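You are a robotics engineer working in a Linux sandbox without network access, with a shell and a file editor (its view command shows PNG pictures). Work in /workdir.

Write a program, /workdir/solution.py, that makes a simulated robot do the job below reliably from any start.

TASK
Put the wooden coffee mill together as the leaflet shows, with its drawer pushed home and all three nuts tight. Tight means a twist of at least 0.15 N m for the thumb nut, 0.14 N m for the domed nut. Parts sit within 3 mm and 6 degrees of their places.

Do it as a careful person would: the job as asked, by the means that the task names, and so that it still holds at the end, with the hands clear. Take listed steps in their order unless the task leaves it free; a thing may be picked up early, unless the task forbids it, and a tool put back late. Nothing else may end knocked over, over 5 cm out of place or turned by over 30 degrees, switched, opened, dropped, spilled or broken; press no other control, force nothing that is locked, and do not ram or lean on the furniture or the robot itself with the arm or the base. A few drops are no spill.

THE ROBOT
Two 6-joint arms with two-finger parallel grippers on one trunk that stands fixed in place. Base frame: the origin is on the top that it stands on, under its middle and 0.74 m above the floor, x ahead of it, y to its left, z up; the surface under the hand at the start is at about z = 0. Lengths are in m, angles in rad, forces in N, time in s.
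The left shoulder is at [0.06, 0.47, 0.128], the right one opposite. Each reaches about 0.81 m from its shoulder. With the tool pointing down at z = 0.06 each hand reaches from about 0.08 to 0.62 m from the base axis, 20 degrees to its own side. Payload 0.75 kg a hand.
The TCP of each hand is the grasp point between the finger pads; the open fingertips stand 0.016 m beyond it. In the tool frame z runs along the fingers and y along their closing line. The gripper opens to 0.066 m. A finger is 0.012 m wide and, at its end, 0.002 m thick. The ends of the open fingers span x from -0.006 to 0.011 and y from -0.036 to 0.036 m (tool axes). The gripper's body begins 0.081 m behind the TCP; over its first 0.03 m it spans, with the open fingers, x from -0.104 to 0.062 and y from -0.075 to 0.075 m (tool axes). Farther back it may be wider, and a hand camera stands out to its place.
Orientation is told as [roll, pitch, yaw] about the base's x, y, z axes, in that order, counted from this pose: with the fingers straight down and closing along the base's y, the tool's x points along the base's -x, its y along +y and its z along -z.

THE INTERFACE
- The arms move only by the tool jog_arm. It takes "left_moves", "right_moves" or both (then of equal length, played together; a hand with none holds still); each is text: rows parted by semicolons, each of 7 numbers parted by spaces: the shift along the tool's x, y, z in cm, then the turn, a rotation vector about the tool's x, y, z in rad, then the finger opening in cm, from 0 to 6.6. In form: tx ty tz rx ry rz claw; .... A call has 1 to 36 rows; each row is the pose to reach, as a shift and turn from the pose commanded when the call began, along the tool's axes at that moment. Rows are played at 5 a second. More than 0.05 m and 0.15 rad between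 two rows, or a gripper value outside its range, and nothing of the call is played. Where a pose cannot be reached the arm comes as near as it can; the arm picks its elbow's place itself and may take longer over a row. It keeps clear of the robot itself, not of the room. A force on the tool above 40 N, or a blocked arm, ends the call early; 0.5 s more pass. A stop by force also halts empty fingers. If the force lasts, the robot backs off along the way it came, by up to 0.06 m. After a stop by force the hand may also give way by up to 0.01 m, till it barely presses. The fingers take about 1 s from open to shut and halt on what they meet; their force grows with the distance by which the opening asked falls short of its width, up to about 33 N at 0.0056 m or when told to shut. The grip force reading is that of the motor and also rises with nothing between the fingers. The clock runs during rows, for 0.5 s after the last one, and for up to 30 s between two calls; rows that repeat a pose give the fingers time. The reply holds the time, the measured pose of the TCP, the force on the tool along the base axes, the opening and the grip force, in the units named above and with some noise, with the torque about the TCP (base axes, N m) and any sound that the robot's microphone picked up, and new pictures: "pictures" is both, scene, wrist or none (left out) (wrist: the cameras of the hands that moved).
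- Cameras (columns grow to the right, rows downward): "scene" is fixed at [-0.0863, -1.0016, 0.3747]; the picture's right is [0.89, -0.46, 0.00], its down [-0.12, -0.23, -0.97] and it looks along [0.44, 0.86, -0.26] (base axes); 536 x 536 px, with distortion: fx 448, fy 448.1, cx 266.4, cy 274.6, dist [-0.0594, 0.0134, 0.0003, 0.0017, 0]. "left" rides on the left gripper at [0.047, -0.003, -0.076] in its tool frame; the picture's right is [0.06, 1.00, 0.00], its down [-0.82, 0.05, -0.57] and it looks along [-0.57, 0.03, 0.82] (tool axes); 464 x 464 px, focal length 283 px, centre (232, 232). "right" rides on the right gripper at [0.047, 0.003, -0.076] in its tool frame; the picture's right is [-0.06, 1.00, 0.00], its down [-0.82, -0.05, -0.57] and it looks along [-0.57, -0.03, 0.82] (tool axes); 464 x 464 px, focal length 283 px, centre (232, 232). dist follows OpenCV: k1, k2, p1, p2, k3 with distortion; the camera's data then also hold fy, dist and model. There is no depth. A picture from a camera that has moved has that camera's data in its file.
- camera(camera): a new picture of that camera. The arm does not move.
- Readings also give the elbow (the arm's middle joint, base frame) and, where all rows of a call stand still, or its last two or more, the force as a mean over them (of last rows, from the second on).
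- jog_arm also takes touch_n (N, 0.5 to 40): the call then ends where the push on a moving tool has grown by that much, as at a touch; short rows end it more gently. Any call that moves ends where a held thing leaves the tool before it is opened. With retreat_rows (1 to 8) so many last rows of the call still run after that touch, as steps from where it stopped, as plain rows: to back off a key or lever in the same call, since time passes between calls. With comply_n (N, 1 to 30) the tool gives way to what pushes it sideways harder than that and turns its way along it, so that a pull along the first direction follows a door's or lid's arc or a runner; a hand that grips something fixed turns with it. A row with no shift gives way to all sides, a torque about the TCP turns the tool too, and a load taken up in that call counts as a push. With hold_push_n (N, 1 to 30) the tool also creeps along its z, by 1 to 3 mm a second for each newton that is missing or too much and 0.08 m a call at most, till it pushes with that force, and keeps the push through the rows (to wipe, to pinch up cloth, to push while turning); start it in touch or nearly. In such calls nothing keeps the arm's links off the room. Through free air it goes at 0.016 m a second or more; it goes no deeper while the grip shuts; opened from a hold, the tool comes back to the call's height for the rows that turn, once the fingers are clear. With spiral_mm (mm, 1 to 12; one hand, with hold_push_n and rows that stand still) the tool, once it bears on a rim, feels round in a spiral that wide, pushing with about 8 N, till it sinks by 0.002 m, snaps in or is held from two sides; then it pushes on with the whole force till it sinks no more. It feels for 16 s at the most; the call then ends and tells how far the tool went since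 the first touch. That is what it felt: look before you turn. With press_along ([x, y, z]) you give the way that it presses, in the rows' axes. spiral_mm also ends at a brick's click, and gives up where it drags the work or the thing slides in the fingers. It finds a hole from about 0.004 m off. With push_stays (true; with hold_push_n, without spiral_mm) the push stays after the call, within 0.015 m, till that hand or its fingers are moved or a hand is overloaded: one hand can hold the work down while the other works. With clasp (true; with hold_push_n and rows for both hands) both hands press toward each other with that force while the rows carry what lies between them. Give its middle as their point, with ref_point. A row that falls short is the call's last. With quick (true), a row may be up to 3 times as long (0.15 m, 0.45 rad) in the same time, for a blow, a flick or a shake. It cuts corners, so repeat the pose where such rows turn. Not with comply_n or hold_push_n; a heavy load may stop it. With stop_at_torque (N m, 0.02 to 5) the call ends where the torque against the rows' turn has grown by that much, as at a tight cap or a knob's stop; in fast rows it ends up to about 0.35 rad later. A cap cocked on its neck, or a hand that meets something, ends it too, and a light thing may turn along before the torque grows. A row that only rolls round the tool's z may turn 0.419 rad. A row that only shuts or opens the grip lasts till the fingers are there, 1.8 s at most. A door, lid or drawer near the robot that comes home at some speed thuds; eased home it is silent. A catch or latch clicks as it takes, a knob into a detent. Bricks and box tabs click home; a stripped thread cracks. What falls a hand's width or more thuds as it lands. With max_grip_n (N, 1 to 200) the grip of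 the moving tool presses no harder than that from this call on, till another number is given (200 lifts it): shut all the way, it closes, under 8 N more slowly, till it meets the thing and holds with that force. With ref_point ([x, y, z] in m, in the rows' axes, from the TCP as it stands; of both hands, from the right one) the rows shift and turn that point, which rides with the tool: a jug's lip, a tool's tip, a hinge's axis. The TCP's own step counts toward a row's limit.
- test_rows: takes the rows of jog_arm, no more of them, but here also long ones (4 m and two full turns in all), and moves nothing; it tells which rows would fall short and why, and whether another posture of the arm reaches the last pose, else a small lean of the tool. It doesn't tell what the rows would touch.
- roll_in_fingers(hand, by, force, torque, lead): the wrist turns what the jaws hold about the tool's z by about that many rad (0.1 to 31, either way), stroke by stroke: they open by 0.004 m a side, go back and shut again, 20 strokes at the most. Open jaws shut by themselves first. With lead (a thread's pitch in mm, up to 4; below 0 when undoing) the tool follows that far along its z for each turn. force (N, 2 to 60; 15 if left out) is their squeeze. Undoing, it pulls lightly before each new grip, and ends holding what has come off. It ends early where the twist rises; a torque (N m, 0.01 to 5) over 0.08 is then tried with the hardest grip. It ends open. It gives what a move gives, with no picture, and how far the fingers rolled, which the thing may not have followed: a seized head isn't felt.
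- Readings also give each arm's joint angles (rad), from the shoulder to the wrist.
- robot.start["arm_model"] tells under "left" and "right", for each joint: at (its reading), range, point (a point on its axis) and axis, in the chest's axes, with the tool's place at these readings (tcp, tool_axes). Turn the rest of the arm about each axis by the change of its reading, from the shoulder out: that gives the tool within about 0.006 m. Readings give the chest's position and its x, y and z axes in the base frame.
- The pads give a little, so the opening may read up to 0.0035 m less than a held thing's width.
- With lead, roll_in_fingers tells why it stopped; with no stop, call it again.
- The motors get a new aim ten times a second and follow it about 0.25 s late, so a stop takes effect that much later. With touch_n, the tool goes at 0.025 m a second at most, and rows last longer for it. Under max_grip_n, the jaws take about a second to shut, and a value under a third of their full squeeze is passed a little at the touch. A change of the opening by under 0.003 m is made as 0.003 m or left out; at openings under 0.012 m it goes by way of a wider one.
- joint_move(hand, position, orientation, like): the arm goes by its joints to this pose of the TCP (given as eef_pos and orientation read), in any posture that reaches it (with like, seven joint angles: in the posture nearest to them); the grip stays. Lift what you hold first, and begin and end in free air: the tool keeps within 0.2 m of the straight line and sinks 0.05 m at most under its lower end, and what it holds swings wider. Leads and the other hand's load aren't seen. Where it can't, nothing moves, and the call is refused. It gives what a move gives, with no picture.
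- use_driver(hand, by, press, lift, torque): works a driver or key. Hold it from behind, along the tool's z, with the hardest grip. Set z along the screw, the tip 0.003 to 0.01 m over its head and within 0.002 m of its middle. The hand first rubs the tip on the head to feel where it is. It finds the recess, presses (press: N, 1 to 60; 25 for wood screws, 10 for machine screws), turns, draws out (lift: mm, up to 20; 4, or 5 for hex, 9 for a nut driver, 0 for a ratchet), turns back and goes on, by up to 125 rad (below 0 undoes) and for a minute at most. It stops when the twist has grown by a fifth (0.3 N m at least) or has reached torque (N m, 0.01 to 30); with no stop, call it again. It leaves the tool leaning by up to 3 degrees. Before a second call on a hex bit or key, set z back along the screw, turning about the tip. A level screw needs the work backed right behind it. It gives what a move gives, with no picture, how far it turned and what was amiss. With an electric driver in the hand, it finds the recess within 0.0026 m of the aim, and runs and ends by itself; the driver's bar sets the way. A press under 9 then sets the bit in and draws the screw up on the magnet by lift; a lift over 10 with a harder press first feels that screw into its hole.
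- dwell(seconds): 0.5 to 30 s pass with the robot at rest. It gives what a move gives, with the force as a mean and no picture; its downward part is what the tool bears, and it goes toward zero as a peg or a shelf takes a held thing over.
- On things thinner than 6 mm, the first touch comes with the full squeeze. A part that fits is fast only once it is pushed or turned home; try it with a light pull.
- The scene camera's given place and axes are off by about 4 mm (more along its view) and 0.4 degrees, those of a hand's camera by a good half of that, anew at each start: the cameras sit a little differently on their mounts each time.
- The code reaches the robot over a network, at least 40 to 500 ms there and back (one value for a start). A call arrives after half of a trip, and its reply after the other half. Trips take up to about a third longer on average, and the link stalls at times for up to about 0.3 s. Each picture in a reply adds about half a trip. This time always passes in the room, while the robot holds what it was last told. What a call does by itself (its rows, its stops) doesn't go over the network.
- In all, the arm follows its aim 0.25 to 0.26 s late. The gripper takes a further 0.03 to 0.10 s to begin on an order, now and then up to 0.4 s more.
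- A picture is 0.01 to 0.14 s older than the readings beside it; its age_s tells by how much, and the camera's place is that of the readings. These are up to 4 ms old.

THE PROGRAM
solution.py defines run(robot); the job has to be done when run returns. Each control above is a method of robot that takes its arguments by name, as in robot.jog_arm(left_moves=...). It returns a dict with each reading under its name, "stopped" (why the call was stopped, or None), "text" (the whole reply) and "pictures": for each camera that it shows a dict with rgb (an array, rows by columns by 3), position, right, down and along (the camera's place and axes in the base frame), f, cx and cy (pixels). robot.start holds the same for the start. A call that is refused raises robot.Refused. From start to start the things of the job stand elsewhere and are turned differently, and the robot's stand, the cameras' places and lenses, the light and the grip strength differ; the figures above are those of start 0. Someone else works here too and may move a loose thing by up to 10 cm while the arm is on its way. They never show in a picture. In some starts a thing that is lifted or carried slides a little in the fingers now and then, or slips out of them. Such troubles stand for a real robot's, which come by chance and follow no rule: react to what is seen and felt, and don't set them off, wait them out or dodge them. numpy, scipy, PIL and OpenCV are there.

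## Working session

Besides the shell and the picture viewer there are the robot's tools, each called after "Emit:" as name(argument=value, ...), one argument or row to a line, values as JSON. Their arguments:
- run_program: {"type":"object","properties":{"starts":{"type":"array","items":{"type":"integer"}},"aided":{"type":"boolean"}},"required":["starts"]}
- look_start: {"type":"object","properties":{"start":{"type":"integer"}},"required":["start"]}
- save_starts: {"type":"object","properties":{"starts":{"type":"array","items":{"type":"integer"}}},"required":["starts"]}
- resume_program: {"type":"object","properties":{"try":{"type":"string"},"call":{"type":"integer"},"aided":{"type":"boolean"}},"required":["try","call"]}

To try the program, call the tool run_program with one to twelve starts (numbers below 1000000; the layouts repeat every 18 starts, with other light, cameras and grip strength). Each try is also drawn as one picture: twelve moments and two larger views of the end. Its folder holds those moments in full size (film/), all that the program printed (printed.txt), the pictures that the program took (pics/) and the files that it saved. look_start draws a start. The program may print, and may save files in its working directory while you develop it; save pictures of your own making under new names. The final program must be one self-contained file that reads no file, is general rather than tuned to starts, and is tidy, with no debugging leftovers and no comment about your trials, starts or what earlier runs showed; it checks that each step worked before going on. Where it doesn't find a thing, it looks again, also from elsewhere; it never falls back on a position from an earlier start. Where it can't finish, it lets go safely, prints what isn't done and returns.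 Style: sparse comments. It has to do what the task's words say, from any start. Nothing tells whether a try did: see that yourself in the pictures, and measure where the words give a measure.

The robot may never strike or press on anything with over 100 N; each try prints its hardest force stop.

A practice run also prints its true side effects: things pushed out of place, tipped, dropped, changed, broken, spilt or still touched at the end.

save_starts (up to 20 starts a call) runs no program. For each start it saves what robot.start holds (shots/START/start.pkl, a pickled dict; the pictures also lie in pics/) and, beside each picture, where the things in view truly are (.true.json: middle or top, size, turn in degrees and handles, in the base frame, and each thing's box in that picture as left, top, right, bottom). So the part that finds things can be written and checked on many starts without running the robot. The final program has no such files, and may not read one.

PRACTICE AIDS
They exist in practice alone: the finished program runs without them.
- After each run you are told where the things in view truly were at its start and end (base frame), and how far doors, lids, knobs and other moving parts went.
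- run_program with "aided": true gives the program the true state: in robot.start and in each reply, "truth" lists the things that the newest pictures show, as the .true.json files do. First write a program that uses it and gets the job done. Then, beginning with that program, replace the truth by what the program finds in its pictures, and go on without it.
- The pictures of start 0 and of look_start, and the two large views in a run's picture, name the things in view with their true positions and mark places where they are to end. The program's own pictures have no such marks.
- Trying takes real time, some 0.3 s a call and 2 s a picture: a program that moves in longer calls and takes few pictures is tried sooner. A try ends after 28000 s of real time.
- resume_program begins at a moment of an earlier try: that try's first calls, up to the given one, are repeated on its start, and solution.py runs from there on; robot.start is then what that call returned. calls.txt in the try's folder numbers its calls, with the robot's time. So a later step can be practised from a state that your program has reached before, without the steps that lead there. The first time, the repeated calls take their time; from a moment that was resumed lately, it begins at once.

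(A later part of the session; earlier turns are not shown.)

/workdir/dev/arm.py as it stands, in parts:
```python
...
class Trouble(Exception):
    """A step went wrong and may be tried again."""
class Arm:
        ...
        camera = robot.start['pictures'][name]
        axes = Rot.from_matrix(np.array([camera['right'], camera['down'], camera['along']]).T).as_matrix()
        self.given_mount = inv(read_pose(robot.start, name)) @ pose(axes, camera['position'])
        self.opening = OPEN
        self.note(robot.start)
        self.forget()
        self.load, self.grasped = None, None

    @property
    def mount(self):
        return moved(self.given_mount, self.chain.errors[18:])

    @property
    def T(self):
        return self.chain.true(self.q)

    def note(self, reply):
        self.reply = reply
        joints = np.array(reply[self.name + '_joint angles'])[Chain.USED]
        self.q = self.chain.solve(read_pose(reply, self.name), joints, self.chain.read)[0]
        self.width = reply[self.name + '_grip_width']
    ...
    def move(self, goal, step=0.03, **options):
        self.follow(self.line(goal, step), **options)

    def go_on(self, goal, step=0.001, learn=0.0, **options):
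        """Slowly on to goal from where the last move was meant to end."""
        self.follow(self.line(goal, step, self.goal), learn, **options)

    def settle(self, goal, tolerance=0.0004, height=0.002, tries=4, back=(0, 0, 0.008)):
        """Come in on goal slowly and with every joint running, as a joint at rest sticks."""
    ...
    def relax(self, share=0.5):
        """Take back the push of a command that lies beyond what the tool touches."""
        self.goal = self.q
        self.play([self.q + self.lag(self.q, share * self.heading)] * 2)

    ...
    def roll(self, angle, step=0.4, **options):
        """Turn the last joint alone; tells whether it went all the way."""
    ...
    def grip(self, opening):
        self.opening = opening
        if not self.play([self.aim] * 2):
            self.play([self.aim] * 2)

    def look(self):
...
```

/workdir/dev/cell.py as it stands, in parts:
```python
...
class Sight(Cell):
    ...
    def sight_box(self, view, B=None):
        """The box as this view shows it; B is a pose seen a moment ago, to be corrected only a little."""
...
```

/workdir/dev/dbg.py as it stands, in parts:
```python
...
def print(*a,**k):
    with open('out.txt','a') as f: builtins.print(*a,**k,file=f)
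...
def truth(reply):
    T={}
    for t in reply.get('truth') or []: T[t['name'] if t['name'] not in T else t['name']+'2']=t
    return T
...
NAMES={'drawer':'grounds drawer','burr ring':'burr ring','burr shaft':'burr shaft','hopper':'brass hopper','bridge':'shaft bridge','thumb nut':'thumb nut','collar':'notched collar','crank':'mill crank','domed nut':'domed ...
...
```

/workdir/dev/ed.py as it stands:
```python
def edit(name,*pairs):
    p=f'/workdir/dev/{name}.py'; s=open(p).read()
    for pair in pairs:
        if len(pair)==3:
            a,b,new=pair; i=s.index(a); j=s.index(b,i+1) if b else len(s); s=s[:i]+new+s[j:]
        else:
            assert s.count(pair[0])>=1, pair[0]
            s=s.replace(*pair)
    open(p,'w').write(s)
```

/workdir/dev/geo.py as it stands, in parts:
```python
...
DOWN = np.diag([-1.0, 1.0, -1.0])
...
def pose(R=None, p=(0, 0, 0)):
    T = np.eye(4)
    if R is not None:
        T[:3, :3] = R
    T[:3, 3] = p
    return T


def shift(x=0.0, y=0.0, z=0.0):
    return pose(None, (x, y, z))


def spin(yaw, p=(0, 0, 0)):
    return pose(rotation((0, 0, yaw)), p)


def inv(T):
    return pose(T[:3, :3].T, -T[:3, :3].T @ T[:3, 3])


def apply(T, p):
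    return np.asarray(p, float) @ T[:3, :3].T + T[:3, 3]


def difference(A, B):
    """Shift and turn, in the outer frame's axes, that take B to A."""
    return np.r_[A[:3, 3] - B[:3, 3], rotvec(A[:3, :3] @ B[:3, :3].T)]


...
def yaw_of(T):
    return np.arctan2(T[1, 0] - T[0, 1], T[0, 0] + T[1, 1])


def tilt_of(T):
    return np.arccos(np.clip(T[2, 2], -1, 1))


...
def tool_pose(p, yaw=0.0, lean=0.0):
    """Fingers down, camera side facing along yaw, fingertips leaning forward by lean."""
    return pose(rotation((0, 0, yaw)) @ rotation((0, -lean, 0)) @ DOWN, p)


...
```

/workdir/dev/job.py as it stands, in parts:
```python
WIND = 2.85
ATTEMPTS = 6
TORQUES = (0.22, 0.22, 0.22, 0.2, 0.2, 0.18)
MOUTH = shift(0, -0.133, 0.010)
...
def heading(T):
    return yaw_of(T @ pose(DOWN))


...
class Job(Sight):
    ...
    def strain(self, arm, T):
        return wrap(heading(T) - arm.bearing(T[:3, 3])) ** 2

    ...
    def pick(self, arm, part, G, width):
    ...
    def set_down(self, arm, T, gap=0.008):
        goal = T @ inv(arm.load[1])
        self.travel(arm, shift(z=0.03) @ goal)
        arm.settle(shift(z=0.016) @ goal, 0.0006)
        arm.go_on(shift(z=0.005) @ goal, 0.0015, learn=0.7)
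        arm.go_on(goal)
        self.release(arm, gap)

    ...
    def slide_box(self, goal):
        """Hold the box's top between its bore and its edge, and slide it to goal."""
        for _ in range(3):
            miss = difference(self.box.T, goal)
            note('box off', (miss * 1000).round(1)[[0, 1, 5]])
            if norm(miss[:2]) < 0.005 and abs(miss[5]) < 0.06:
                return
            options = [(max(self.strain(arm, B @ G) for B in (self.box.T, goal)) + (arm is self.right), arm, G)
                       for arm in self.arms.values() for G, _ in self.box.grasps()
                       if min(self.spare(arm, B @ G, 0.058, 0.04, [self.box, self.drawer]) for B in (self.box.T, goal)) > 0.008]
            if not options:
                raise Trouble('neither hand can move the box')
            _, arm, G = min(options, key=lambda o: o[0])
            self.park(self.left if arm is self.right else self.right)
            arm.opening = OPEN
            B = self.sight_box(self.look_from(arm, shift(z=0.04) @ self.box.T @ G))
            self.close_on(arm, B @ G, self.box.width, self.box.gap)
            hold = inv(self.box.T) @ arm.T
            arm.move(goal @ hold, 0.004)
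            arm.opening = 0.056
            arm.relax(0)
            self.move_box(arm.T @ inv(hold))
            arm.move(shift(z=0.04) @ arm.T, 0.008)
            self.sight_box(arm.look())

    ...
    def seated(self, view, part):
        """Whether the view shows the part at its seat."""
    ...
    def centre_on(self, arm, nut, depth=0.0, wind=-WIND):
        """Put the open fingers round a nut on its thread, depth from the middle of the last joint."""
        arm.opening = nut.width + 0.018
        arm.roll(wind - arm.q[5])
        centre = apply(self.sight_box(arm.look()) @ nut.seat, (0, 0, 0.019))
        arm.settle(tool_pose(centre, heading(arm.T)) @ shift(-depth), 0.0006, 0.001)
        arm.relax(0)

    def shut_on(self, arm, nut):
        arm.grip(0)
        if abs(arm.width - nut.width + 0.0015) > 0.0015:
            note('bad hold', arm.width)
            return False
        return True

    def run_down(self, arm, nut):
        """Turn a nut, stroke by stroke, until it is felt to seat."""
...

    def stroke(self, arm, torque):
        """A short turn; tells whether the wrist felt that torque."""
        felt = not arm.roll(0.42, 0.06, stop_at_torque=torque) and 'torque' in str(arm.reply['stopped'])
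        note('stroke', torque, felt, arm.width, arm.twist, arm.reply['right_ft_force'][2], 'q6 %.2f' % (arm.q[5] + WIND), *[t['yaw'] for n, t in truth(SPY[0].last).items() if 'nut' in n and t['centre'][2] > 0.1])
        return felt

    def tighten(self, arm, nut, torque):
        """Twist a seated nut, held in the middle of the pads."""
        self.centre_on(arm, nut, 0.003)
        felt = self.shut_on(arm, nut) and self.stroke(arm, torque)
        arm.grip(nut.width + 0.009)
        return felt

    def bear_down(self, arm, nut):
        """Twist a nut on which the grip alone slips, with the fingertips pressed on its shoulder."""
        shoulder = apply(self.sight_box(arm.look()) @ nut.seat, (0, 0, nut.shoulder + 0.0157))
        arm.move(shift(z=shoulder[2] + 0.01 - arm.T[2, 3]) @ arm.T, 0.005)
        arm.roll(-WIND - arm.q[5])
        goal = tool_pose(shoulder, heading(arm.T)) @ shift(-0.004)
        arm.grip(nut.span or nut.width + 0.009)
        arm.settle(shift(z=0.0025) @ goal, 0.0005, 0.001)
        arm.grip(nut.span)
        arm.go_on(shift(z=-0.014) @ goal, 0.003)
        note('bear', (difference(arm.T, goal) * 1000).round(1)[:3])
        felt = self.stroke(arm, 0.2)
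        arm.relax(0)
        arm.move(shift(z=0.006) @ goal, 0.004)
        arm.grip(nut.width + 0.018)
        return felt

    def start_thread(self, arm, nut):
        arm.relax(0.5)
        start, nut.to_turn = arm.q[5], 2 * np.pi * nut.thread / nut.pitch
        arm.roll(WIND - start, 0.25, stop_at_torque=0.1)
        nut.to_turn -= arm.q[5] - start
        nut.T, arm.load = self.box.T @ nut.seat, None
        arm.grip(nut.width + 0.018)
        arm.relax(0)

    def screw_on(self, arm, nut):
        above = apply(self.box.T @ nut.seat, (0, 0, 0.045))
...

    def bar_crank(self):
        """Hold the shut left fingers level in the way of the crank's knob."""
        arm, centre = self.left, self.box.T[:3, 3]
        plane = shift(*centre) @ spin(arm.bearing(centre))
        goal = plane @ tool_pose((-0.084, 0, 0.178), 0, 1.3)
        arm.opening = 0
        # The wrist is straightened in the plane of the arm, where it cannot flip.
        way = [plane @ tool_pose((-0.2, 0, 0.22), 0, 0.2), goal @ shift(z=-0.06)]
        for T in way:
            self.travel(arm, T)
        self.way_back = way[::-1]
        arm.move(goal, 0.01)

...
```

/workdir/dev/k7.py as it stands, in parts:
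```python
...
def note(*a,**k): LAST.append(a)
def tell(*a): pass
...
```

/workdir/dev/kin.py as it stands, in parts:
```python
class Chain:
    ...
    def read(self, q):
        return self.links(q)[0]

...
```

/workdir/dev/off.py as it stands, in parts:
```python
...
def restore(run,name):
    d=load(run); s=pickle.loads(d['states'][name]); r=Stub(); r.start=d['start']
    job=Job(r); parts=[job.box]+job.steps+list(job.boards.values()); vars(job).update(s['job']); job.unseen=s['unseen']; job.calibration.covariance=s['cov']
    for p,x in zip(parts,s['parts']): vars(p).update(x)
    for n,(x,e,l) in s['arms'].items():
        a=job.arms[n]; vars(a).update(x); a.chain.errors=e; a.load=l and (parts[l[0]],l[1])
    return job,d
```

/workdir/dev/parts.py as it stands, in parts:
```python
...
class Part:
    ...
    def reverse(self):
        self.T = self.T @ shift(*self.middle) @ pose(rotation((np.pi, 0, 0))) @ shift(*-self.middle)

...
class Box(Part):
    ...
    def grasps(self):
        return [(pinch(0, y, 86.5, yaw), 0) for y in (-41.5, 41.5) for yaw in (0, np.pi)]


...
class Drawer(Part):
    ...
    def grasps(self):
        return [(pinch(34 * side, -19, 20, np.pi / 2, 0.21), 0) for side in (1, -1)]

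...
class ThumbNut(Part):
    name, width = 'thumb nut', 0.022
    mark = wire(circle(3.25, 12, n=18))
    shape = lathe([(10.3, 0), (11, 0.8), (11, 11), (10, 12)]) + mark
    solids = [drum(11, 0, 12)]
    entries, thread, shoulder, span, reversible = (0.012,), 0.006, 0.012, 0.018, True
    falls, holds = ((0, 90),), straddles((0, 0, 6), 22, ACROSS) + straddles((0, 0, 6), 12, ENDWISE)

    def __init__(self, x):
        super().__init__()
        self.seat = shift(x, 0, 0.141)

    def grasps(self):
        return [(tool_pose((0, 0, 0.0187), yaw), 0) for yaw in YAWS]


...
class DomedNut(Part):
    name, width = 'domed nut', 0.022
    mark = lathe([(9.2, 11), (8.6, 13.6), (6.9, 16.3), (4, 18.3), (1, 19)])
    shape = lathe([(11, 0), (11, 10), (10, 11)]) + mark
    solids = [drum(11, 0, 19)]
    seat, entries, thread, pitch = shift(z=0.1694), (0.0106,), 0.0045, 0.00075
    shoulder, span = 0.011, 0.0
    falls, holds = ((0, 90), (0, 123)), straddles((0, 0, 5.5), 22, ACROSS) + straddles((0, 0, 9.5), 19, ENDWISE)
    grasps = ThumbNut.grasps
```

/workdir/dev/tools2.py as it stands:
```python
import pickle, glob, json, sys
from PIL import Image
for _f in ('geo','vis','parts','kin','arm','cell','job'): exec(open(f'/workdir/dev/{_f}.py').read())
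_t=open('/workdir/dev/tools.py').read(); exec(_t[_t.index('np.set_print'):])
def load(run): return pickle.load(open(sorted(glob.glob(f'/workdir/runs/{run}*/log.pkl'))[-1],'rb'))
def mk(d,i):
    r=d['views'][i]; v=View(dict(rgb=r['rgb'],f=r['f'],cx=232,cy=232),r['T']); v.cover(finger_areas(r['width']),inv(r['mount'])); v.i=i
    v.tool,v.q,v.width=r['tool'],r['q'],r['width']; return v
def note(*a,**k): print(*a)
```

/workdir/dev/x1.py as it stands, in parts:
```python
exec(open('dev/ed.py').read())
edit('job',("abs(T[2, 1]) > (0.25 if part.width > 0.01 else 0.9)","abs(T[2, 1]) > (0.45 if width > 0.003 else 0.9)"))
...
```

```bash
cd /workdir; cat > dev/n1.py <<'P'
import glob,pickle,sys,numpy as np,re
for f in sorted(glob.glob('/workdir/runs/0[34]*/log.pkl')):
    d=pickle.load(open(f,'rb')); L=d['log']; rows={'dome':[], 't1':[], 't2':[]}; cur=None; last={}; F=0
    for k,kw,a in L:
        T={}
        for t in a.get('truth') or []: T.setdefault(t['name'],[]).append(t)
        if k=='camera' and 'mill box' in T:
            b=T['mill box'][0]; c,s=np.cos(np.radians(b['yaw'])),np.sin(np.radians(b['yaw']))
            for t in T.get('thumb nut',[]):
                if t['centre'][2]>0.14: last['t1' if (t['centre'][0]-b['centre'][0])*c+(t['centre'][1]-b['centre'][1])*s<0 else 't2']=t['yaw']-b['yaw']
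            if 'domed nut' in T and 'mill crank' in T and T['domed nut'][0]['centre'][2]>0.17: last['dome']=T['domed nut'][0]['yaw']-T['mill crank'][0]['yaw']
            if cur and cur in last and rows[cur][-1][-1] is None: rows[cur][-1][-1]=last[cur]
        if k=='jog_arm' and 'stop_at_torque' in kw and len(kw.get('right_moves','').split(';'))==9 and abs(float(kw['right_moves'].split(';')[-1].split()[5])-0.42)<0.01:
            cur='dome' if 'dome' in last else 't2' if 't2' in last else 't1'; F=a['right_gripper_force']
            rows[cur].append([kw['stop_at_torque'],bool(a['stopped']),a['right_torque'][2],last.get(cur),None])
    print(f.split('/')[-2],'F',F)
    for n,r in rows.items():
        if r and r[0][3] is not None: print('   ',n,' '.join('%g%s%s>%s'%(x[0],'!' if x[1] else '(%.2f)'%x[2],'',None if x[4] is None else int((r[0][3]-x[4]+180)%360-180)) for x in r))
P
python3 dev/n1.py
```

```text
030_start22 F 0
031_start23 F 0
031_start29 F 0
032_start36 F 0
032_start37 F 0
032_start38 F 0
032_start39 F 0
032_start42 F 0
032_start43 F 0
033_start42 F 0
034_start42 F 0
035_start42 F 0
036_start38 F 0
037_start37 F 33.1
    dome 0.1!>0 0.22(0.26)>1 0.22(0.27)>1 0.22(0.29)>2 0.2!>2
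    t2 0.1!>0 0.22!>0 0.1!>1 0.22!>3
037_start38 F 28.3
    dome 0.1!>0 0.22(0.29)>11 0.22(0.25)>12 0.22(0.24)>12 0.2!>13
    t2 0.1!>0 0.22(0.15)>0 0.22!>0 0.1!>-5 0.22!>2
037_start42 F 0
037_start43 F 0
038_start37 F 0
039_start37 F 33.1
    dome 0.1(0.06)>0 0.1(0.05)>0 0.1(0.01)>None
    t2 0.1!>0 0.22!>0 0.1(0.06)>0 0.1(-0.02)>-113 0.1(-0.01)>137
041_start101 F 23.5
    dome 0.1!>1 0.22(0.20)>11 0.22(0.25)>13 0.22(0.18)>13 0.2(0.23)>30 0.2(0.12)>36 0.18(0.14)>36 0.2(0.16)>36 0.2(0.19)>36 0.2(0.07)>35 0.1!>35 0.22(0.14)>36 0.22(0.14)>36 0.22(0.11)>36 0.2(0.10)>35 0.2!>36
    t2 0.1!>0 0.22(0.18)>0 0.22(0.20)>0 0.22(0.23)>0 0.2(0.21)>0 0.2(0.24)>0 0.18!>0 0.1(0.03)>120 0.1(0.04)>8 0.1(0.01)>-108 0.1!>75 0.22(0.19)>78 0.22(0.18)>78 0.22(0.19)>78 0.2(0.21)>79 0.2(0.21)>79 0.18!>79
```

```bash
cd /workdir; cat dev/off.py; cat > dev/n2.py <<'P'
exec(open('/workdir/dev/off.py').read())
job,d=restore(sys.argv[1],sys.argv[2]); arm=job.right
lo,hi=int(sys.argv[3]),int(sys.argv[4])
nut=job.steps[int(sys.argv[5])]
prev=None
for i,(k,kw,a) in enumerate(d['log']):
    if lo<=i+1<=hi and k=='jog_arm' and 'right_moves' in kw:
        arm.note(a); X=inv(arm.T)@job.box.T@nut.seat@shift(z=0.019)
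        if 'stop_at_torque' in kw and prev is not None:
            print(i+1,kw['stop_at_torque'],bool(a['stopped']),'before',(prev[0][:3,3]*1000).round(1),'after',(X[:3,3]*1000).round(1),'tilt',np.degrees(tilt_of(arm.T@pose(DOWN))).round(1),'tq',prev[1]['right_torque'][2],a['right_torque'][2],'F',prev[1]['right_ft_force'],a['right_ft_force'],a['right_gripper_force'])
        prev=X,a
P
OMP_NUM_THREADS=1 python3 dev/n2.py 041 done9 890 1052 9; OMP_NUM_THREADS=1 python3 dev/n2.py 041 done9 700 760 6
```

```text
exec(open('/workdir/dev/tools2.py').read())
def tell(*a): pass
class Stub: pass
def restore(run,name):
    d=load(run); s=pickle.loads(d['states'][name]); r=Stub(); r.start=d['start']
    job=Job(r); parts=[job.box]+job.steps+list(job.boards.values()); vars(job).update(s['job']); job.unseen=s['unseen']; job.calibration.covariance=s['cov']
    for p,x in zip(parts,s['parts']): vars(p).update(x)
    for n,(x,e,l) in s['arms'].items():
        a=job.arms[n]; vars(a).update(x); a.chain.errors=e; a.load=l and (parts[l[0]],l[1])
    return job,d
892 0.1 True before [-0.1  0.9  1.2] after [-0.1  0.7  1.3] tilt 0.3 tq 0.0 -0.08 F [2.8, 6.0, 2.7] [-0.7, -0.5, 0.5] 23.6
901 0.1 True before [ 3.3 -0.  -0. ] after [4.6 0.1 0.2] tilt 0.6 tq -0.01 -0.04 F [-1.2, -2.7, -0.5] [0.2, -0.4, -0.1] 24.0
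911 0.22 False before [3.4 1.  1.3] after [4.  0.3 1.4] tilt 0.2 tq 0.04 0.2 F [-3.4, -6.3, -0.5] [-3.3, -3.7, -0.3] 24.1
918 0.22 False before [2.6 0.2 0.1] after [ 4.  -0.6  0.6] tilt 0.2 tq 0.0 0.25 F [-0.8, -2.4, 0.4] [-3.6, -5.7, -0.4] 24.8
925 0.22 False before [ 4.  -0.2  1. ] after [ 4.  -0.7  1.4] tilt 0.1 tq 0.01 0.18 F [-0.1, -0.5, 0.9] [-2.4, -4.0, -0.4] 23.5
932 0.2 False before [ 3.   0.3 -0.5] after [ 3.8 -0.3 -0.4] tilt 0.4 tq -0.02 0.23 F [-0.4, -1.9, -0.6] [-3.8, -6.4, -2.2] 23.8
939 0.2 False before [4.1 0.1 0.1] after [ 4.1 -0.4 -0.2] tilt 0.3 tq 0.03 0.12 F [-2.6, -5.3, 0.2] [1.9, 3.8, 0.9] 23.7
946 0.18 False before [2.8 0.  0.2] after [ 3.5 -0.4  0.2] tilt 0.3 tq 0.05 0.14 F [0.7, 0.6, -0.7] [-1.4, -2.4, 0.3] 23.8
956 0.2 False before [ 3.4 -0.4 11.2] after [ 3.1 -0.3 11.1] tilt 2.4 tq 0.02 0.16 F [0.2, 3.1, 26.3] [-1.5, -3.9, 17.6] 23.9
967 0.2 False before [ 2.7 -0.1 -0.3] after [ 3.2 -0.6 -3.1] tilt 0.7 tq 0.0 0.19 F [3.2, 5.2, 15.6] [-1.2, -4.8, 5.0] 24.1
980 0.2 False before [ 3.6 -0.4  9.4] after [ 2.9 -0.6  9.7] tilt 2.2 tq 0.04 0.07 F [2.9, 3.7, 24.0] [-1.7, -4.8, 14.2] 24.2
1002 0.1 True before [ 0.5  0.5 -0.4] after [0.9 0.4 0.1] tilt 0.4 tq 0.01 0.0 F [-3.0, -5.4, 0.8] [-0.1, -0.5, 0.0] 24.4
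1011 0.1 True before [3.  0.5 0.5] after [3.4 0.5 0.5] tilt 0.2 tq 0.01 -0.01 F [0.6, 1.8, -0.3] [-0.1, -1.3, -0.1] 23.7
1019 0.22 False before [ 3.7  0.4 -0. ] after [ 4.4 -0.4  0.1] tilt 0.3 tq -0.03 0.14 F [-0.2, 1.3, 0.0] [-3.4, -3.4, -0.5] 23.6
1026 0.22 False before [ 3.8 -0.5  0.3] after [ 4.4 -0.8  0.5] tilt 0.2 tq 0.04 0.14 F [-0.2, -1.5, -0.1] [-4.0, -6.5, -0.5] 24.0
1034 0.22 False before [3.1 0.2 0.5] after [ 3.7 -0.4  0.6] tilt 0.1 tq 0.03 0.11 F [-0.8, -1.3, -0.5] [1.0, 2.3, 0.2] 24.0
1041 0.2 False before [3.8 0.  0.9] after [ 4.7 -0.6  0.9] tilt 0.3 tq 0.0 0.1 F [-1.0, -0.8, -0.1] [-4.0, -5.9, -2.5] 24.0
1050 0.2 True before [3.7 0.1 0.3] after [4.6 0.2 0.5] tilt 0.2 tq 0.01 -0.04 F [-1.6, -1.4, -0.3] [-0.1, -1.0, -0.3] 23.5
709 0.1 True before [ 2.8 -0.3  0.5] after [ 2.9 -0.4  0.5] tilt 0.2 tq 0.0 -0.18 F [-1.2, -0.8, 1.1] [-0.6, -3.3, 0.2] 24.1
718 0.22 False before [ 2.8 -0.3  0.3] after [ 3.2 -0.4  0.4] tilt 0.2 tq -0.01 0.19 F [1.2, 1.9, 0.4] [1.1, 3.0, 0.3] 24.3
725 0.22 False before [ 3.  -0.4 -0.1] after [ 3.1 -0.4 -0.1] tilt 0.1 tq -0.01 0.18 F [0.8, 1.5, 0.3] [-0.6, -1.7, 1.1] 24.4
732 0.22 False before [ 2.8 -0.5 -1.3] after [ 3.1 -0.3 -0.9] tilt 0.1 tq -0.01 0.19 F [3.6, 5.7, 0.6] [0.6, 0.9, -0.8] 24.0
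739 0.2 False before [ 3.6 -0.4  0. ] after [ 4.1 -0.4  0.2] tilt 0.2 tq 0.01 0.21 F [3.4, 4.1, 1.1] [2.7, 3.9, -0.2] 24.3
746 0.2 False before [ 3.8 -0.2  0.3] after [ 4.2 -0.3  0.4] tilt 0.2 tq 0.03 0.21 F [0.0, 0.3, 0.1] [1.4, 1.4, -0.8] 24.0
753 0.18 True before [ 3.1 -0.1  0.5] after [ 3.3 -0.   0.5] tilt 0.2 tq -0.03 -0.16 F [4.6, 6.5, 2.9] [-2.2, -2.8, -0.3] 23.8
```

```bash
cd /workdir; for r in 032_start42 033 034 035 037_start42; do echo "## $r"; grep -h -i "stroke\|tight\|bear\|twist" runs/$r*/out.txt | cut -c1-130 | head -42; done
```

```text
## 032_start42
[323] tighten 0.22 False 0.0209 0.1 q6 0.40
[330] tighten 0.22 False 0.0209 0.07 q6 0.39
[348] tighten 0.22 False 0.0209 0.08 q6 0.38
[366] tighten 0.22 False 0.0209 0.08 q6 0.39
Trouble with the thumb nut: the thumb nut does not come tight.
[390] tighten 0.22 False 0.0209 0.09 q6 0.41
[410] tighten 0.22 False 0.0209 0.08 q6 0.40
[428] tighten 0.22 False 0.0209 0.09 q6 0.39
Trouble with the thumb nut: the thumb nut does not come tight.
[453] tighten 0.22 False 0.021 0.11 q6 0.39
[463] tighten 0.22 False 0.0209 0.12 q6 0.40
[470] tighten 0.2 False 0.021 0.12 q6 0.40
[477] tighten 0.2 False 0.021 0.1 q6 0.40
[486] tighten 0.18 False 0.021 0.13 q6 0.40
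[506] tighten 0.22 False 0.021 0.07 q6 0.40
[526] tighten 0.22 False 0.021 0.17 q6 0.38
[536] tighten 0.22 False 0.021 0.15 q6 0.41
[543] tighten 0.2 False 0.021 0.11 q6 0.41
[552] tighten 0.2 False 0.021 0.13 q6 0.40
[562] tighten 0.18 False 0.021 0.08 q6 0.40
Trouble with the thumb nut: the thumb nut does not come tight.
[587] tighten 0.22 False 0.021 0.11 q6 0.39
[594] tighten 0.22 False 0.021 0.1 q6 0.39
[602] tighten 0.2 False 0.021 0.15 q6 0.40
[611] tighten 0.2 False 0.021 0.11 q6 0.40
[621] tighten 0.18 False 0.021 0.14 q6 0.40
[639] tighten 0.22 False 0.021 0.13 q6 0.39
[648] tighten 0.22 False 0.021 0.16 q6 0.39
[658] tighten 0.2 False 0.021 0.18 q6 0.39
[665] tighten 0.2 False 0.021 0.16 q6 0.39
[675] tighten 0.18 False 0.021 0.12 q6 0.40
[692] tighten 0.22 False 0.021 0.18 q6 0.40
[699] tighten 0.22 False 0.021 0.2 q6 0.38
[707] tighten 0.2 False 0.021 0.14 q6 0.40
[716] tighten 0.2 False 0.021 0.17 q6 0.39
[726] tighten 0.18 False 0.021 0.17 q6 0.38
Trouble with the thumb nut: the thumb nut does not come tight.
## 033
## 034
stroke depth 0.003 dz 0 stop 0.1 step 0.06 FIRED q 0.06 0.0 -0.11 0.021 20.7 [0.0, 0.2, -0.4] (-24.0, -56.0, 0.147)
stroke depth 0.003 dz 0 stop 0.12 step 0.06 FIRED q 0.03 0.0 -0.12 0.0209 20.9 [-0.8, -0.8, -0.2] (-27.0, -56.0, 0.147)
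stroke depth 0.003 dz 0 stop 0.14 step 0.06 - q 0.39 0.02 0.07 0.0209 21.2 [2.3, 2.3, 2.1] (-27.0, -56.0, 0.147)
stroke depth 0.003 dz 0 stop 0.16 step 0.06 - q 0.40 0.0 0.12 0.0209 21.0 [2.2, 4.5, 3.9] (-26.0, -57.0, 0.147)
stroke depth 0.0 dz 0 stop 0.12 step 0.06 FIRED q 0.04 0.01 -0.1 0.0209 21.0 [0.3, -0.9, 0.1] (-27.0, -57.0, 0.147)
stroke depth 0.0 dz 0 stop 0.14 step 0.06 FIRED q 0.08 -0.01 -0.05 0.0209 20.9 [-1.1, -0.6, -0.6] (-27.0, -57.0, 0.147)
stroke depth 0.0 dz 0 stop 0.16 step 0.06 - q 1.01 0.04 0.03 0.0207 20.9 [1.0, 1.2, -0.5] (-27.0, -58.0, 0.147)
stroke depth 0.005 dz 0 stop 0.14 step 0.06 FIRED q 0.12 0.01 -0.1 0.0209 20.8 [0.5, -0.1, -0.2] (-27.0, -58.0, 0.147)
stroke depth 0.005 dz 0 stop 0.16 step 0.06 - q 0.40 -0.02 0.1 0.0209 21.1 [-1.3, -1.8, -0.6] (-28.0, -58.0, 0.147)
stroke depth 0.003 dz -0.002 stop 0.14 step 0.06 FIRED q 0.10 0.01 -0.08 0.0209 21.3 [-0.9, -0.8, 0.1] (-28.0, -58.0, 0.147)
stroke depth 0.003 dz -0.002 stop 0.16 step 0.06 - q 0.40 0.0 0.09 0.0209 21.1 [1.0, 1.1, -0.3] (-29.0, -58.0, 0.147)
stroke depth 0.003 dz -0.002 stop 0.18 step 0.06 - q 0.40 0.03 0.06 0.0209 21.5 [0.5, 1.4, -0.5] (-29.0, -58.0, 0.147)
stroke depth 0.003 dz 0.003 stop 0.14 step 0.06 - q 0.41 0.05 0.08 0.0209 21.3 [0.6, 1.9, -0.3] (-28.0, -59.0, 0.147)
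stroke depth 0.003 dz 0.003 stop 0.16 step 0.06 - q 0.40 0.01 0.07 0.0209 21.2 [2.1, 5.1, -0.3] (-29.0, -59.0, 0.147)
stroke depth 0.003 dz 0.003 stop 0.18 step 0.06 - q 0.41 0.04 0.08 0.0209 20.8 [-0.3, 1.6, -1.2] (-29.0, -59.0, 0.147)
stroke depth 0.002 dz 0 stop 0.16 step 0.4 FIRED q 0.18 0.0 -0.06 0.0213 21.1 [0.7, 0.6, 1.0] (-29.0, -59.0, 0.147)
stroke depth 0.002 dz 0 stop 0.2 step 0.4 - q 0.78 0.03 0.17 0.0206 20.8 [2.1, 5.5, 3.0] (-29.0, -60.0, 0.147)
  [341] roll_in_fingers NOTE fingers rolled: 0.367|strokes: 2|stopped: the twist at the wrist rose to the torque asked for
  [350] roll_in_fingers NOTE fingers rolled: 0.209|strokes: 2|stopped: the twist at the wrist rose to the torque asked for
  [357] roll_in_fingers NOTE fingers rolled: 1.501|strokes: 2
## 035
stroke depth 0.003 dz 0 stop 0.14 step 0.06 - q 0.40 0.0 0.11 0.0207 21.0 [2.5, 4.0, 0.1] (-22.0, -57.0, 0.147)
stroke depth 0.003 dz 0 stop 0.16 step 0.06 - q 0.40 -0.01 0.1 0.0209 20.4 [-2.3, -3.1, 0.0] (-25.0, -57.0, 0.147)
stroke depth 0.003 dz 0 stop 0.16 step 0.06 - q 0.41 0.06 0.1 0.0209 21.3 [0.1, -0.9, 0.2] (-25.0, -57.0, 0.147)
## 037_start42
```

```bash
cd /workdir; tail -12 runs/034*/out.txt | cut -c1-200; cat runs/035*/out.txt | cut -c1-200 | tail -30; sed -n '/^def main/,/^RESUME/p' runs/035*/solution.py | cut -c1-220 | head -50;  sed -n '/^def main/,/^RESUME/p' runs/034*/solution.py | cut -c1-220 | tail -12; tail -5 runs/037_start42/out.txt | cut -c1-200
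```

```text
stroke depth 0.002 dz 0 stop 0.16 step 0.4 FIRED q 0.18 0.0 -0.06 0.0213 21.1 [0.7, 0.6, 1.0] (-29.0, -59.0, 0.147)
[327] box 0.87 193 [-0.2  0.2  0.3  0.7] <33 v45>
stroke depth 0.002 dz 0 stop 0.2 step 0.4 - q 0.78 0.03 0.17 0.0206 20.8 [2.1, 5.5, 3.0] (-29.0, -60.0, 0.147)
[338] box 0.80 383 [ -0.4  -0.7   0.3 -15.7] <34 v47>
  [341] roll_in_fingers NOTE fingers rolled: 0.367|strokes: 2|stopped: the twist at the wrist rose to the torque asked for
rif 0.14 (-29.0, -60.0, 0.147)
[344] box 0.82 386 [-0.2 -0.2  0.3  1.7] <35 v49>
  [350] roll_in_fingers NOTE fingers rolled: 0.209|strokes: 2|stopped: the twist at the wrist rose to the torque asked for
rif 0.16 (-29.0, -59.0, 0.147)
[353] box 0.83 394 [ 0.4 -0.1  0.4  5.2] <36 v51>
  [357] roll_in_fingers NOTE fingers rolled: 1.501|strokes: 2
rif 0.2 (-29.0, -71.0, 0.147)
[136] box 0.80 183 [1.4 1.  0.3 2.3] <16 v11>
  [165] jog_arm NOTE stopped in row 11 (right hand): the torque grew by the amount asked
[166] run down, left 0.0
seated (-19.0, -57.0, 0.147)
[169] box 0.87 174 [ -0.2  -0.5   0.2 -26.4] <17 v13>
stroke depth 0.003 dz 0 stop 0.14 step 0.06 - q 0.40 0.0 0.11 0.0207 21.0 [2.5, 4.0, 0.1] (-22.0, -57.0, 0.147)
[180] box 0.89 181 [ 0.3  0.1  0.2 -7.4] <18 v15>
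stroke depth 0.003 dz 0 stop 0.16 step 0.06 - q 0.40 -0.01 0.1 0.0209 20.4 [-2.3, -3.1, 0.0] (-25.0, -57.0, 0.147)
[189] box 0.89 183 [-0.  -0.1  0.3 -1. ] <19 v17>
stroke depth 0.003 dz 0 stop 0.16 step 0.06 - q 0.41 0.06 0.1 0.0209 21.3 [0.1, -0.9, 0.2] (-25.0, -57.0, 0.147)
[199] box 0.79 360 [-0.1 -0.6 -0.1 -3. ] <20 v19>
press 0.008 open 0.015 0.0157 stop 0.12 - q 0.40 0.18 [1.7, 2.5, 22.3] [-0.8, -4.8, 22.2] [-0.2  0.1  0.8] (-26.0, -57.0, 0.147)
[212] box 0.71 400 [-0.2  0.2 -0.  -0.1] <21 v21>
press 0.008 open 0.015 0.0155 stop 0.16 - q 0.39 0.17 [1.6, 3.4, 22.9] [-0.2, -2.5, 19.4] [0.3 1.2 0.8] (-26.0, -57.0, 0.147)
[225] box 0.73 398 [ 0.3  0.3  0.1 -0.3] <22 v23>
press 0.012 open 0.015 0.0144 stop 0.16 - q 0.39 0.08 [2.8, 6.0, 25.7] [0.2, -5.8, 17.7] [ 0.4 -0.2  1.1] (-26.0, -57.0, 0.147)
[238] box 0.71 393 [-0.3  0.  -0.   0.4] <23 v25>
press 0.016 open 0.015 0.0147 stop 0.16 - q 0.39 0.12 [3.1, 2.0, 32.4] [1.9, -3.4, 26.6] [ 0.1 -0.1  1.1] (-27.0, -57.0, 0.147)
[249] box 0.73 393 [0.1 0.  0.  0.7] <24 v27>
press 0.016 open 0.015 0.0153 stop 0.2 - q 0.39 0.12 [-0.2, -2.2, 31.7] [-0.1, -5.6, 27.7] [ 0.7 -0.2  0.9] (-27.0, -57.0, 0.147)
[262] box 0.71 396 [0.2 0.9 0.3 0.6] <25 v29>
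press 0.02 open 0.015 0.0148 stop 0.2 - q 0.38 0.18 [2.6, 1.6, 35.4] [-0.8, -7.5, 28.7] [ 1.2 -0.   1. ] (-27.0, -57.0, 0.147)
[272] box 0.72 394 [-0.1 -0.  -0.1  1.5] <26 v31>
  [279] jog_arm NOTE stopped in row 10 (right hand): the force on the tool passed its limit at 40 N (the readings are from after the stop)
the right hand was stopped: stopped in row 10 (right hand): the force on the tool passed its limit at 40 N (the readings are from after the stop); the commanded pose is now the measured one
press 0.024 open 0.015 0.0147 stop 0.24 - q 0.39 0.01 [-3.6, -3.7, -1.5] [-1.4, -1.0, -0.3] [0.4 0.3 1. ] (-27.0, -57.0, 0.147)
[284] box 0.72 400 [ 0.2  0.  -0.  -0.6] <27 v33>
press 0.016 open 0.018 0.0174 stop 0.2 - q 0.38 0.19 [4.0, 4.8, 30.8] [5.5, 0.7, 32.9] [1.4 0.  1.1] (-28.0, -57.0, 0.147)
[297] box 0.71 394 [-0.1  0.2  0.   1.3] <28 v35>
press 0.02 open 0.018 0.0181 stop 0.24 - q 0.38 0.2 [0.6, 0.0, 36.0] [-0.3, -4.1, 31.6] [0.3 0.  1.1] (-28.0, -57.0, 0.147)
def main(job,robot):
    arm=job.right; bridge,nut=job.steps[4],job.steps[5]
    job.complete(bridge); job.mount(arm,nut); job.run_down(arm,nut)
    def yaw():
        arm.look(); T=truth(robot.last); n=min((t for k,t in T.items() if 'thumb' in k),key=lambda t:-t['centre'][2]); return n['yaw']-T['mill box']['yaw'],T['mill box']['yaw'],n['centre'][2]
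    print('seated',yaw())
    def stroke(depth,torque,angle=0.4,step=0.06,dz=0):
        seat=nut.seat; nut.seat=shift(z=dz)@seat
        job.centre_on(arm,nut,depth); nut.seat=seat; arm.grip(0); t0=arm.twist
        ok=arm.roll(angle,step,stop_at_torque=torque); tw=arm.twist; w=arm.width; f=arm.reply['right_ft_force']; g=arm.reply['right_gripper_force']; arm.grip(0.031)
        print('stroke depth',depth,'dz',dz,'stop',torque,'step',step,'FIRED' if not ok else '-','q %.2f'%(arm.q[5]+WIND),t0,tw,w,g,f,yaw())
    for t in (0.14,0.16,0.16): stroke(0.003,t)
    def press(deep,torque,opening=0.015,angle=0.4,depth=0.004):
        centre=apply(job.sight_box(arm.look())@nut.seat,(0,0,0.012+0.0157))
        arm.move(shift(z=centre[2]+0.008-arm.T[2,3])@arm.T,0.005); arm.roll(-1-arm.q[5]); arm.grip(opening)
        goal=tool_pose(centre,heading(arm.T))@shift(-depth)
        arm.settle(shift(z=0.003)@goal,0.0005)
        try: arm.go_on(shift(z=-deep)@goal,0.003)
        except Trouble as t: print(t)
        f0=arm.reply['right_ft_force']; off=difference(arm.T,goal)[:3]*1000; q=arm.q[5]
        ok=arm.roll(angle,0.06,stop_at_torque=torque); tw=arm.twist; f=arm.reply['right_ft_force']; q=arm.q[5]-q; w=arm.width
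        arm.relax(0); arm.move(shift(z=0.01)@goal,0.004)
        print('press',deep,'open',opening,w,'stop',torque,'FIRED' if not ok else '-','q %.2f'%q,tw,f0,f,off.round(1),yaw())
    for deep,t in ((0.008,0.12),(0.008,0.16),(0.012,0.16),(0.016,0.16),(0.016,0.2),(0.02,0.2),(0.024,0.24)): press(deep,t)
    for deep,t in ((0.016,0.2),(0.02,0.24)): press(deep,t,0.018)
RESUME='eJztvHk8V9/2P05m0mSKRDKEMs/F2RJeySzKLFPIPGYqU5KhIpKkJElSIimK1xappEKUIiopUpI0EfVl79fr1bt7b+/3vZ/fvb/HfXy/n/NHD52zztn7rNfaa6/1XM91YhkPpjrSoWNHlmQao6uzj0+W4do0hm3+Llk7stIYPf193bPSeP1CfQMiZJ1c/YPcZX1DfUK8nIOCnCOy0uY6
        ok=arm.roll(angle,step,stop_at_torque=torque); tw=arm.twist; w=arm.width; f=arm.reply['right_ft_force']; g=arm.reply['right_gripper_force']; arm.grip(0.031)
        print('stroke depth',depth,'dz',dz,'stop',torque,'step',step,'FIRED' if not ok else '-','q %.2f'%(arm.q[5]+WIND),t0,tw,w,g,f,yaw())
    for t in (0.10,0.12,0.14,0.16): stroke(0.003,t)
    for t in (0.12,0.14,0.16): stroke(0.0,t,1.0)
    for t in (0.14,0.16): stroke(0.005,t)
    for t in (0.14,0.16,0.18): stroke(0.003,t,dz=-0.002)
    for t in (0.14,0.16,0.18): stroke(0.003,t,dz=0.003)
    for t in (0.16,0.2): stroke(0.002,t,0.8,0.4)
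    for t in (0.14,0.16,0.2):
        job.centre_on(arm,nut,0.002,0)
        r=robot.roll_in_fingers(hand='right',by=-1.5 if 0 else 1.5,force=60,torque=t,lead=0.1); arm.note(r); arm.forget(); print('rif',t,yaw())
RESUME='eJztvHk8V9/2P05m0mSKRDKEMs/F2RJeySzKLFPIPGYqU5KhIpKkJElSIimK1xappEKUIiopUpI0EfVl79fr1bt7b+/3vZ/fvb/HfXy/n/NHD52zztn7rNfaa6/1XM91YhkPpjrSoWNHlmQao6uzj0+W4do0hm3+Llk7stIYPf193bPSeP1CfQMiZJ1c/YPcZX1DfUK8nIOCnCOy0uY6
    ~~~~~~~~~~~~^^^^^^
  File "solution.py", line 1705, in complete
    raise Trouble('the %s is not done' % part.name)
<run_path>.Trouble: the burr ring is not done
```

```bash
cd /workdir; python3 - <<'P'
import pickle,numpy as np
d=pickle.load(open('/workdir/runs/041_start101/log.pkl','rb'))
for i,v in enumerate(d['views']):
    if 585<=v['call']<=612:
        print(i,v['call'],[(t['name'],t['centre'],t['tilt']) for t in v['truth'] if t['name'] in('mill box','thumb nut')])
for i,(k,kw,a) in enumerate(d['log']):
    if 592<=i<=606: print(i+1,k,len(kw.get('right_moves','').split(';')),a.get('right_eef_pos'),a.get('right_ft_force'),a.get('right_grip_width'),a.get('time_s'))
P
```

```text
107 585 [('mill box', [0.274, -0.033, 0.077], 0), ('thumb nut', [0.288, -0.081, 0.147], 180), ('thumb nut', [0.262, 0.016, 0.147], 0)]
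108 587 [('mill box', [0.274, -0.033, 0.077], 0), ('thumb nut', [0.288, -0.081, 0.147], 180), ('thumb nut', [0.262, 0.016, 0.147], 0)]
109 589 [('mill box', [0.274, -0.033, 0.077], 0), ('thumb nut', [0.288, -0.081, 0.147], 180), ('thumb nut', [0.262, 0.016, 0.147], 0)]
110 597 [('mill box', [0.273, -0.039, 0.084], 7), ('thumb nut', [0.286, -0.079, 0.16], 173), ('thumb nut', [0.258, 0.017, 0.148], 7)]
111 608 [('mill box', [0.281, -0.07, 0.077], 0), ('thumb nut', [0.291, -0.293, 0.016], 0), ('thumb nut', [0.268, -0.022, 0.147], 0)]
112 610 [('mill box', [0.281, -0.07, 0.077], 0), ('thumb nut', [0.291, -0.293, 0.016], 0), ('thumb nut', [0.268, -0.022, 0.147], 0)]
113 612 [('mill box', [0.281, -0.07, 0.077], 0), ('thumb nut', [0.291, -0.293, 0.016], 0), ('thumb nut', [0.268, -0.022, 0.147], 0)]
593 jog_arm 6 [0.2833, -0.0888, 0.1512] [-2.9, -7.5, 1.6] 0.0378 1460.6
594 jog_arm 2 [0.2823, -0.09, 0.1493] [-0.5, -0.4, -3.3] 0.0378 1461.7
595 jog_arm 2 [0.2831, -0.0892, 0.1512] [1.8, 3.6, -0.7] 0.0211 1463.1
596 jog_arm 6 [0.2806, -0.0887, 0.1651] [1.4, 3.8, -14.3] 0.0211 1465.0
597 camera 1 None None None None
598 jog_arm 30 [0.2924, -0.2941, 0.1513] [0.9, 0.4, 2.8] 0.0206 1472.8
599 jog_arm 7 [0.2934, -0.2939, 0.0606] [0.9, 0.2, 3.6] 0.0206 1474.8
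600 jog_arm 10 [0.2897, -0.2956, 0.041] [2.6, 1.1, 2.6] 0.0206 1477.5
601 jog_arm 10 [0.2901, -0.2955, 0.0425] [1.9, 1.3, 2.3] 0.0206 1480.1
602 jog_arm 10 [0.2904, -0.296, 0.0418] [0.3, 0.8, 2.8] 0.0206 1482.8
603 jog_arm 9 [0.2899, -0.2961, 0.0313] [2.2, 0.5, 2.9] 0.0206 1485.3
604 jog_arm 6 [0.2898, -0.2961, 0.0293] [-0.8, -0.8, 13.9] 0.0206 1487.3
605 jog_arm 2 [0.2892, -0.2961, 0.0281] [-2.7, -1.4, -2.2] 0.0376 1488.3
606 jog_arm 6 [0.3056, -0.2895, 0.0447] [-8.7, -4.7, 1.7] 0.0376 1490.2
607 jog_arm 12 [0.2366, -0.3276, 0.086] [5.5, 4.2, 0.6] 0.0655 1493.4
```

```bash
cd /workdir; python3 - <<'P'
exec(open('dev/ed.py').read())
edit('parts',
("    entries, thread, shoulder, span, reversible = (0.012,), 0.006, 0.012, 0.018, True\n","    entries, thread, shoulder, torque, reversible = (0.012,), 0.006, 0.012, 0.15, True\n"),
("    shoulder, span = 0.011, 0.0\n","    shoulder, torque = 0.011, 0.14\n"))
edit('job',
("TORQUES = (0.22, 0.22, 0.22, 0.2, 0.2, 0.18)","TORQUES = (0.22, 0.22, 0.21, 0.2, 0.19, 0.18, 0.18, 0.18, 0.17, 0.17)"),
("    def stroke(self, arm, torque):","    def start_thread(self, arm, nut):",'''    def stroke(self, arm, torque):
        """A short turn; tells whether the wrist felt that torque."""
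        felt = not arm.roll(0.53, 0.06, stop_at_torque=torque) and 'torque' in str(arm.reply['stopped'])
        note('stroke', torque, felt, arm.width, arm.twist, arm.reply['right_ft_force'][2], 'q6 %.2f' % (arm.q[5] + WIND), *[t['yaw'] for n, t in truth(SPY[0].last).items() if 'nut' in n and t['centre'][2] > 0.1])
        return felt

    def twist(self, arm, nut, torques):
        """Twist a seated nut, with a fresh hold in the middle of the pads each time, until one of the torques is felt."""
        for k, torque in enumerate(torques):
            self.centre_on(arm, nut, 0.003, 0.13 * k - WIND)
            felt = self.shut_on(arm, nut) and self.stroke(arm, torque)
            arm.grip(nut.width + 0.009)
            if felt:
                return True
        return False

    def bear_down(self, arm, nut):
        """Twist a nut on which the grip alone slips, with the fingertips pressed on its shoulder."""
        shoulder = apply(self.sight_box(arm.look()) @ nut.seat, (0, 0, nut.shoulder + 0.0157))
        arm.move(shift(z=shoulder[2] + 0.012 - arm.T[2, 3]) @ arm.T, 0.005)
        arm.roll(-WIND - arm.q[5])
        goal = tool_pose(shoulder, heading(arm.T)) @ shift(-0.004)
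        arm.grip(0.018)
        arm.settle(shift(z=0.005) @ goal, 0.0005)
        arm.go_on(shift(z=-0.014) @ goal, 0.003)
        if isinstance(nut, DomedNut):
            arm.grip(0)
        note('bear', (difference(arm.T, goal) * 1000).round(1)[:3])
        felt = self.stroke(arm, 0.18)
        arm.opening = arm.width + 0.004
        arm.relax(0)
        arm.move(shift(z=0.008) @ goal, 0.004)
        arm.grip(nut.width + 0.018)
        return felt

    def tighten(self, arm, nut):
        """Twist a nut as hard as the fingers can; tells whether it is seated."""
        if not self.twist(arm, nut, [0.1]):
            return False
        if (self.twist(arm, nut, TORQUES) or any(self.bear_down(arm, nut) for _ in range(4))
                or self.twist(arm, nut, [nut.torque] * 4)):
            return True
        if not self.twist(arm, nut, [0.11] * 2):
            return False
        print('The fingers slip on the %s before %.2f N m is felt.' % (nut.name, nut.torque))
        return True

'''),
("""        for _ in range(3):
            self.run_down(arm, nut)
""","    def bar_crank(self):",'''        for _ in range(3):
            self.run_down(arm, nut)
            tell(NAMES[nut.name], 'crank', 'mill box')
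            nut.tight = self.tighten(arm, nut)
            if nut.tight:
                arm.move(shift(z=0.025) @ arm.T, 0.005)
                return
        nut.mounted = False
        if nut.astray and nut.reversible:
            self.take_back(arm, nut)
        raise Trouble('the %s does not come tight' % nut.name)

    def take_back(self, arm, nut):
        """Lift a nut off its post: one that spins freely after a fall is upside down."""
        spot = spin(yaw_of(nut.T), nut.origin - nut.middle)
        self.pick(arm, nut, min((G for G, _ in nut.grasps()), key=lambda G: self.strain(arm, nut.T @ G)), nut.width)
        self.set_down(arm, spot)
        nut.reverse()

'''))
P
./b m5; grep -n "\.twist\|def twist" dev/arm.py dev/job.py dev/cell.py | cut -c1-120
```

```text
ok 2106 lines
dev/arm.py:151:    def twist(self):
dev/job.py:447:        note('stroke', torque, felt, arm.width, arm.twist, arm.reply['right_ft_force'][2], 'q6 %.2f' % (a
dev/job.py:450:    def twist(self, arm, nut, torques):
dev/job.py:481:        if not self.twist(arm, nut, [0.1]):
dev/job.py:483:        if (self.twist(arm, nut, TORQUES) or any(self.bear_down(arm, nut) for _ in range(4))
dev/job.py:484:                or self.twist(arm, nut, [nut.torque] * 4)):
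dev/job.py:486:        if not self.twist(arm, nut, [0.11] * 2):
```

```bash
cd /workdir; python3 - <<'P'
exec(open('dev/ed.py').read())
edit('arm',("""    @property
    def twist(self):
        return self.reply[self.name + '_torque'][2]

""",""))
edit('job',("arm.width, arm.twist,","arm.width, arm.reply['right_torque'][2],"))
P
./b m5
```

```text
ok 2102 lines
```

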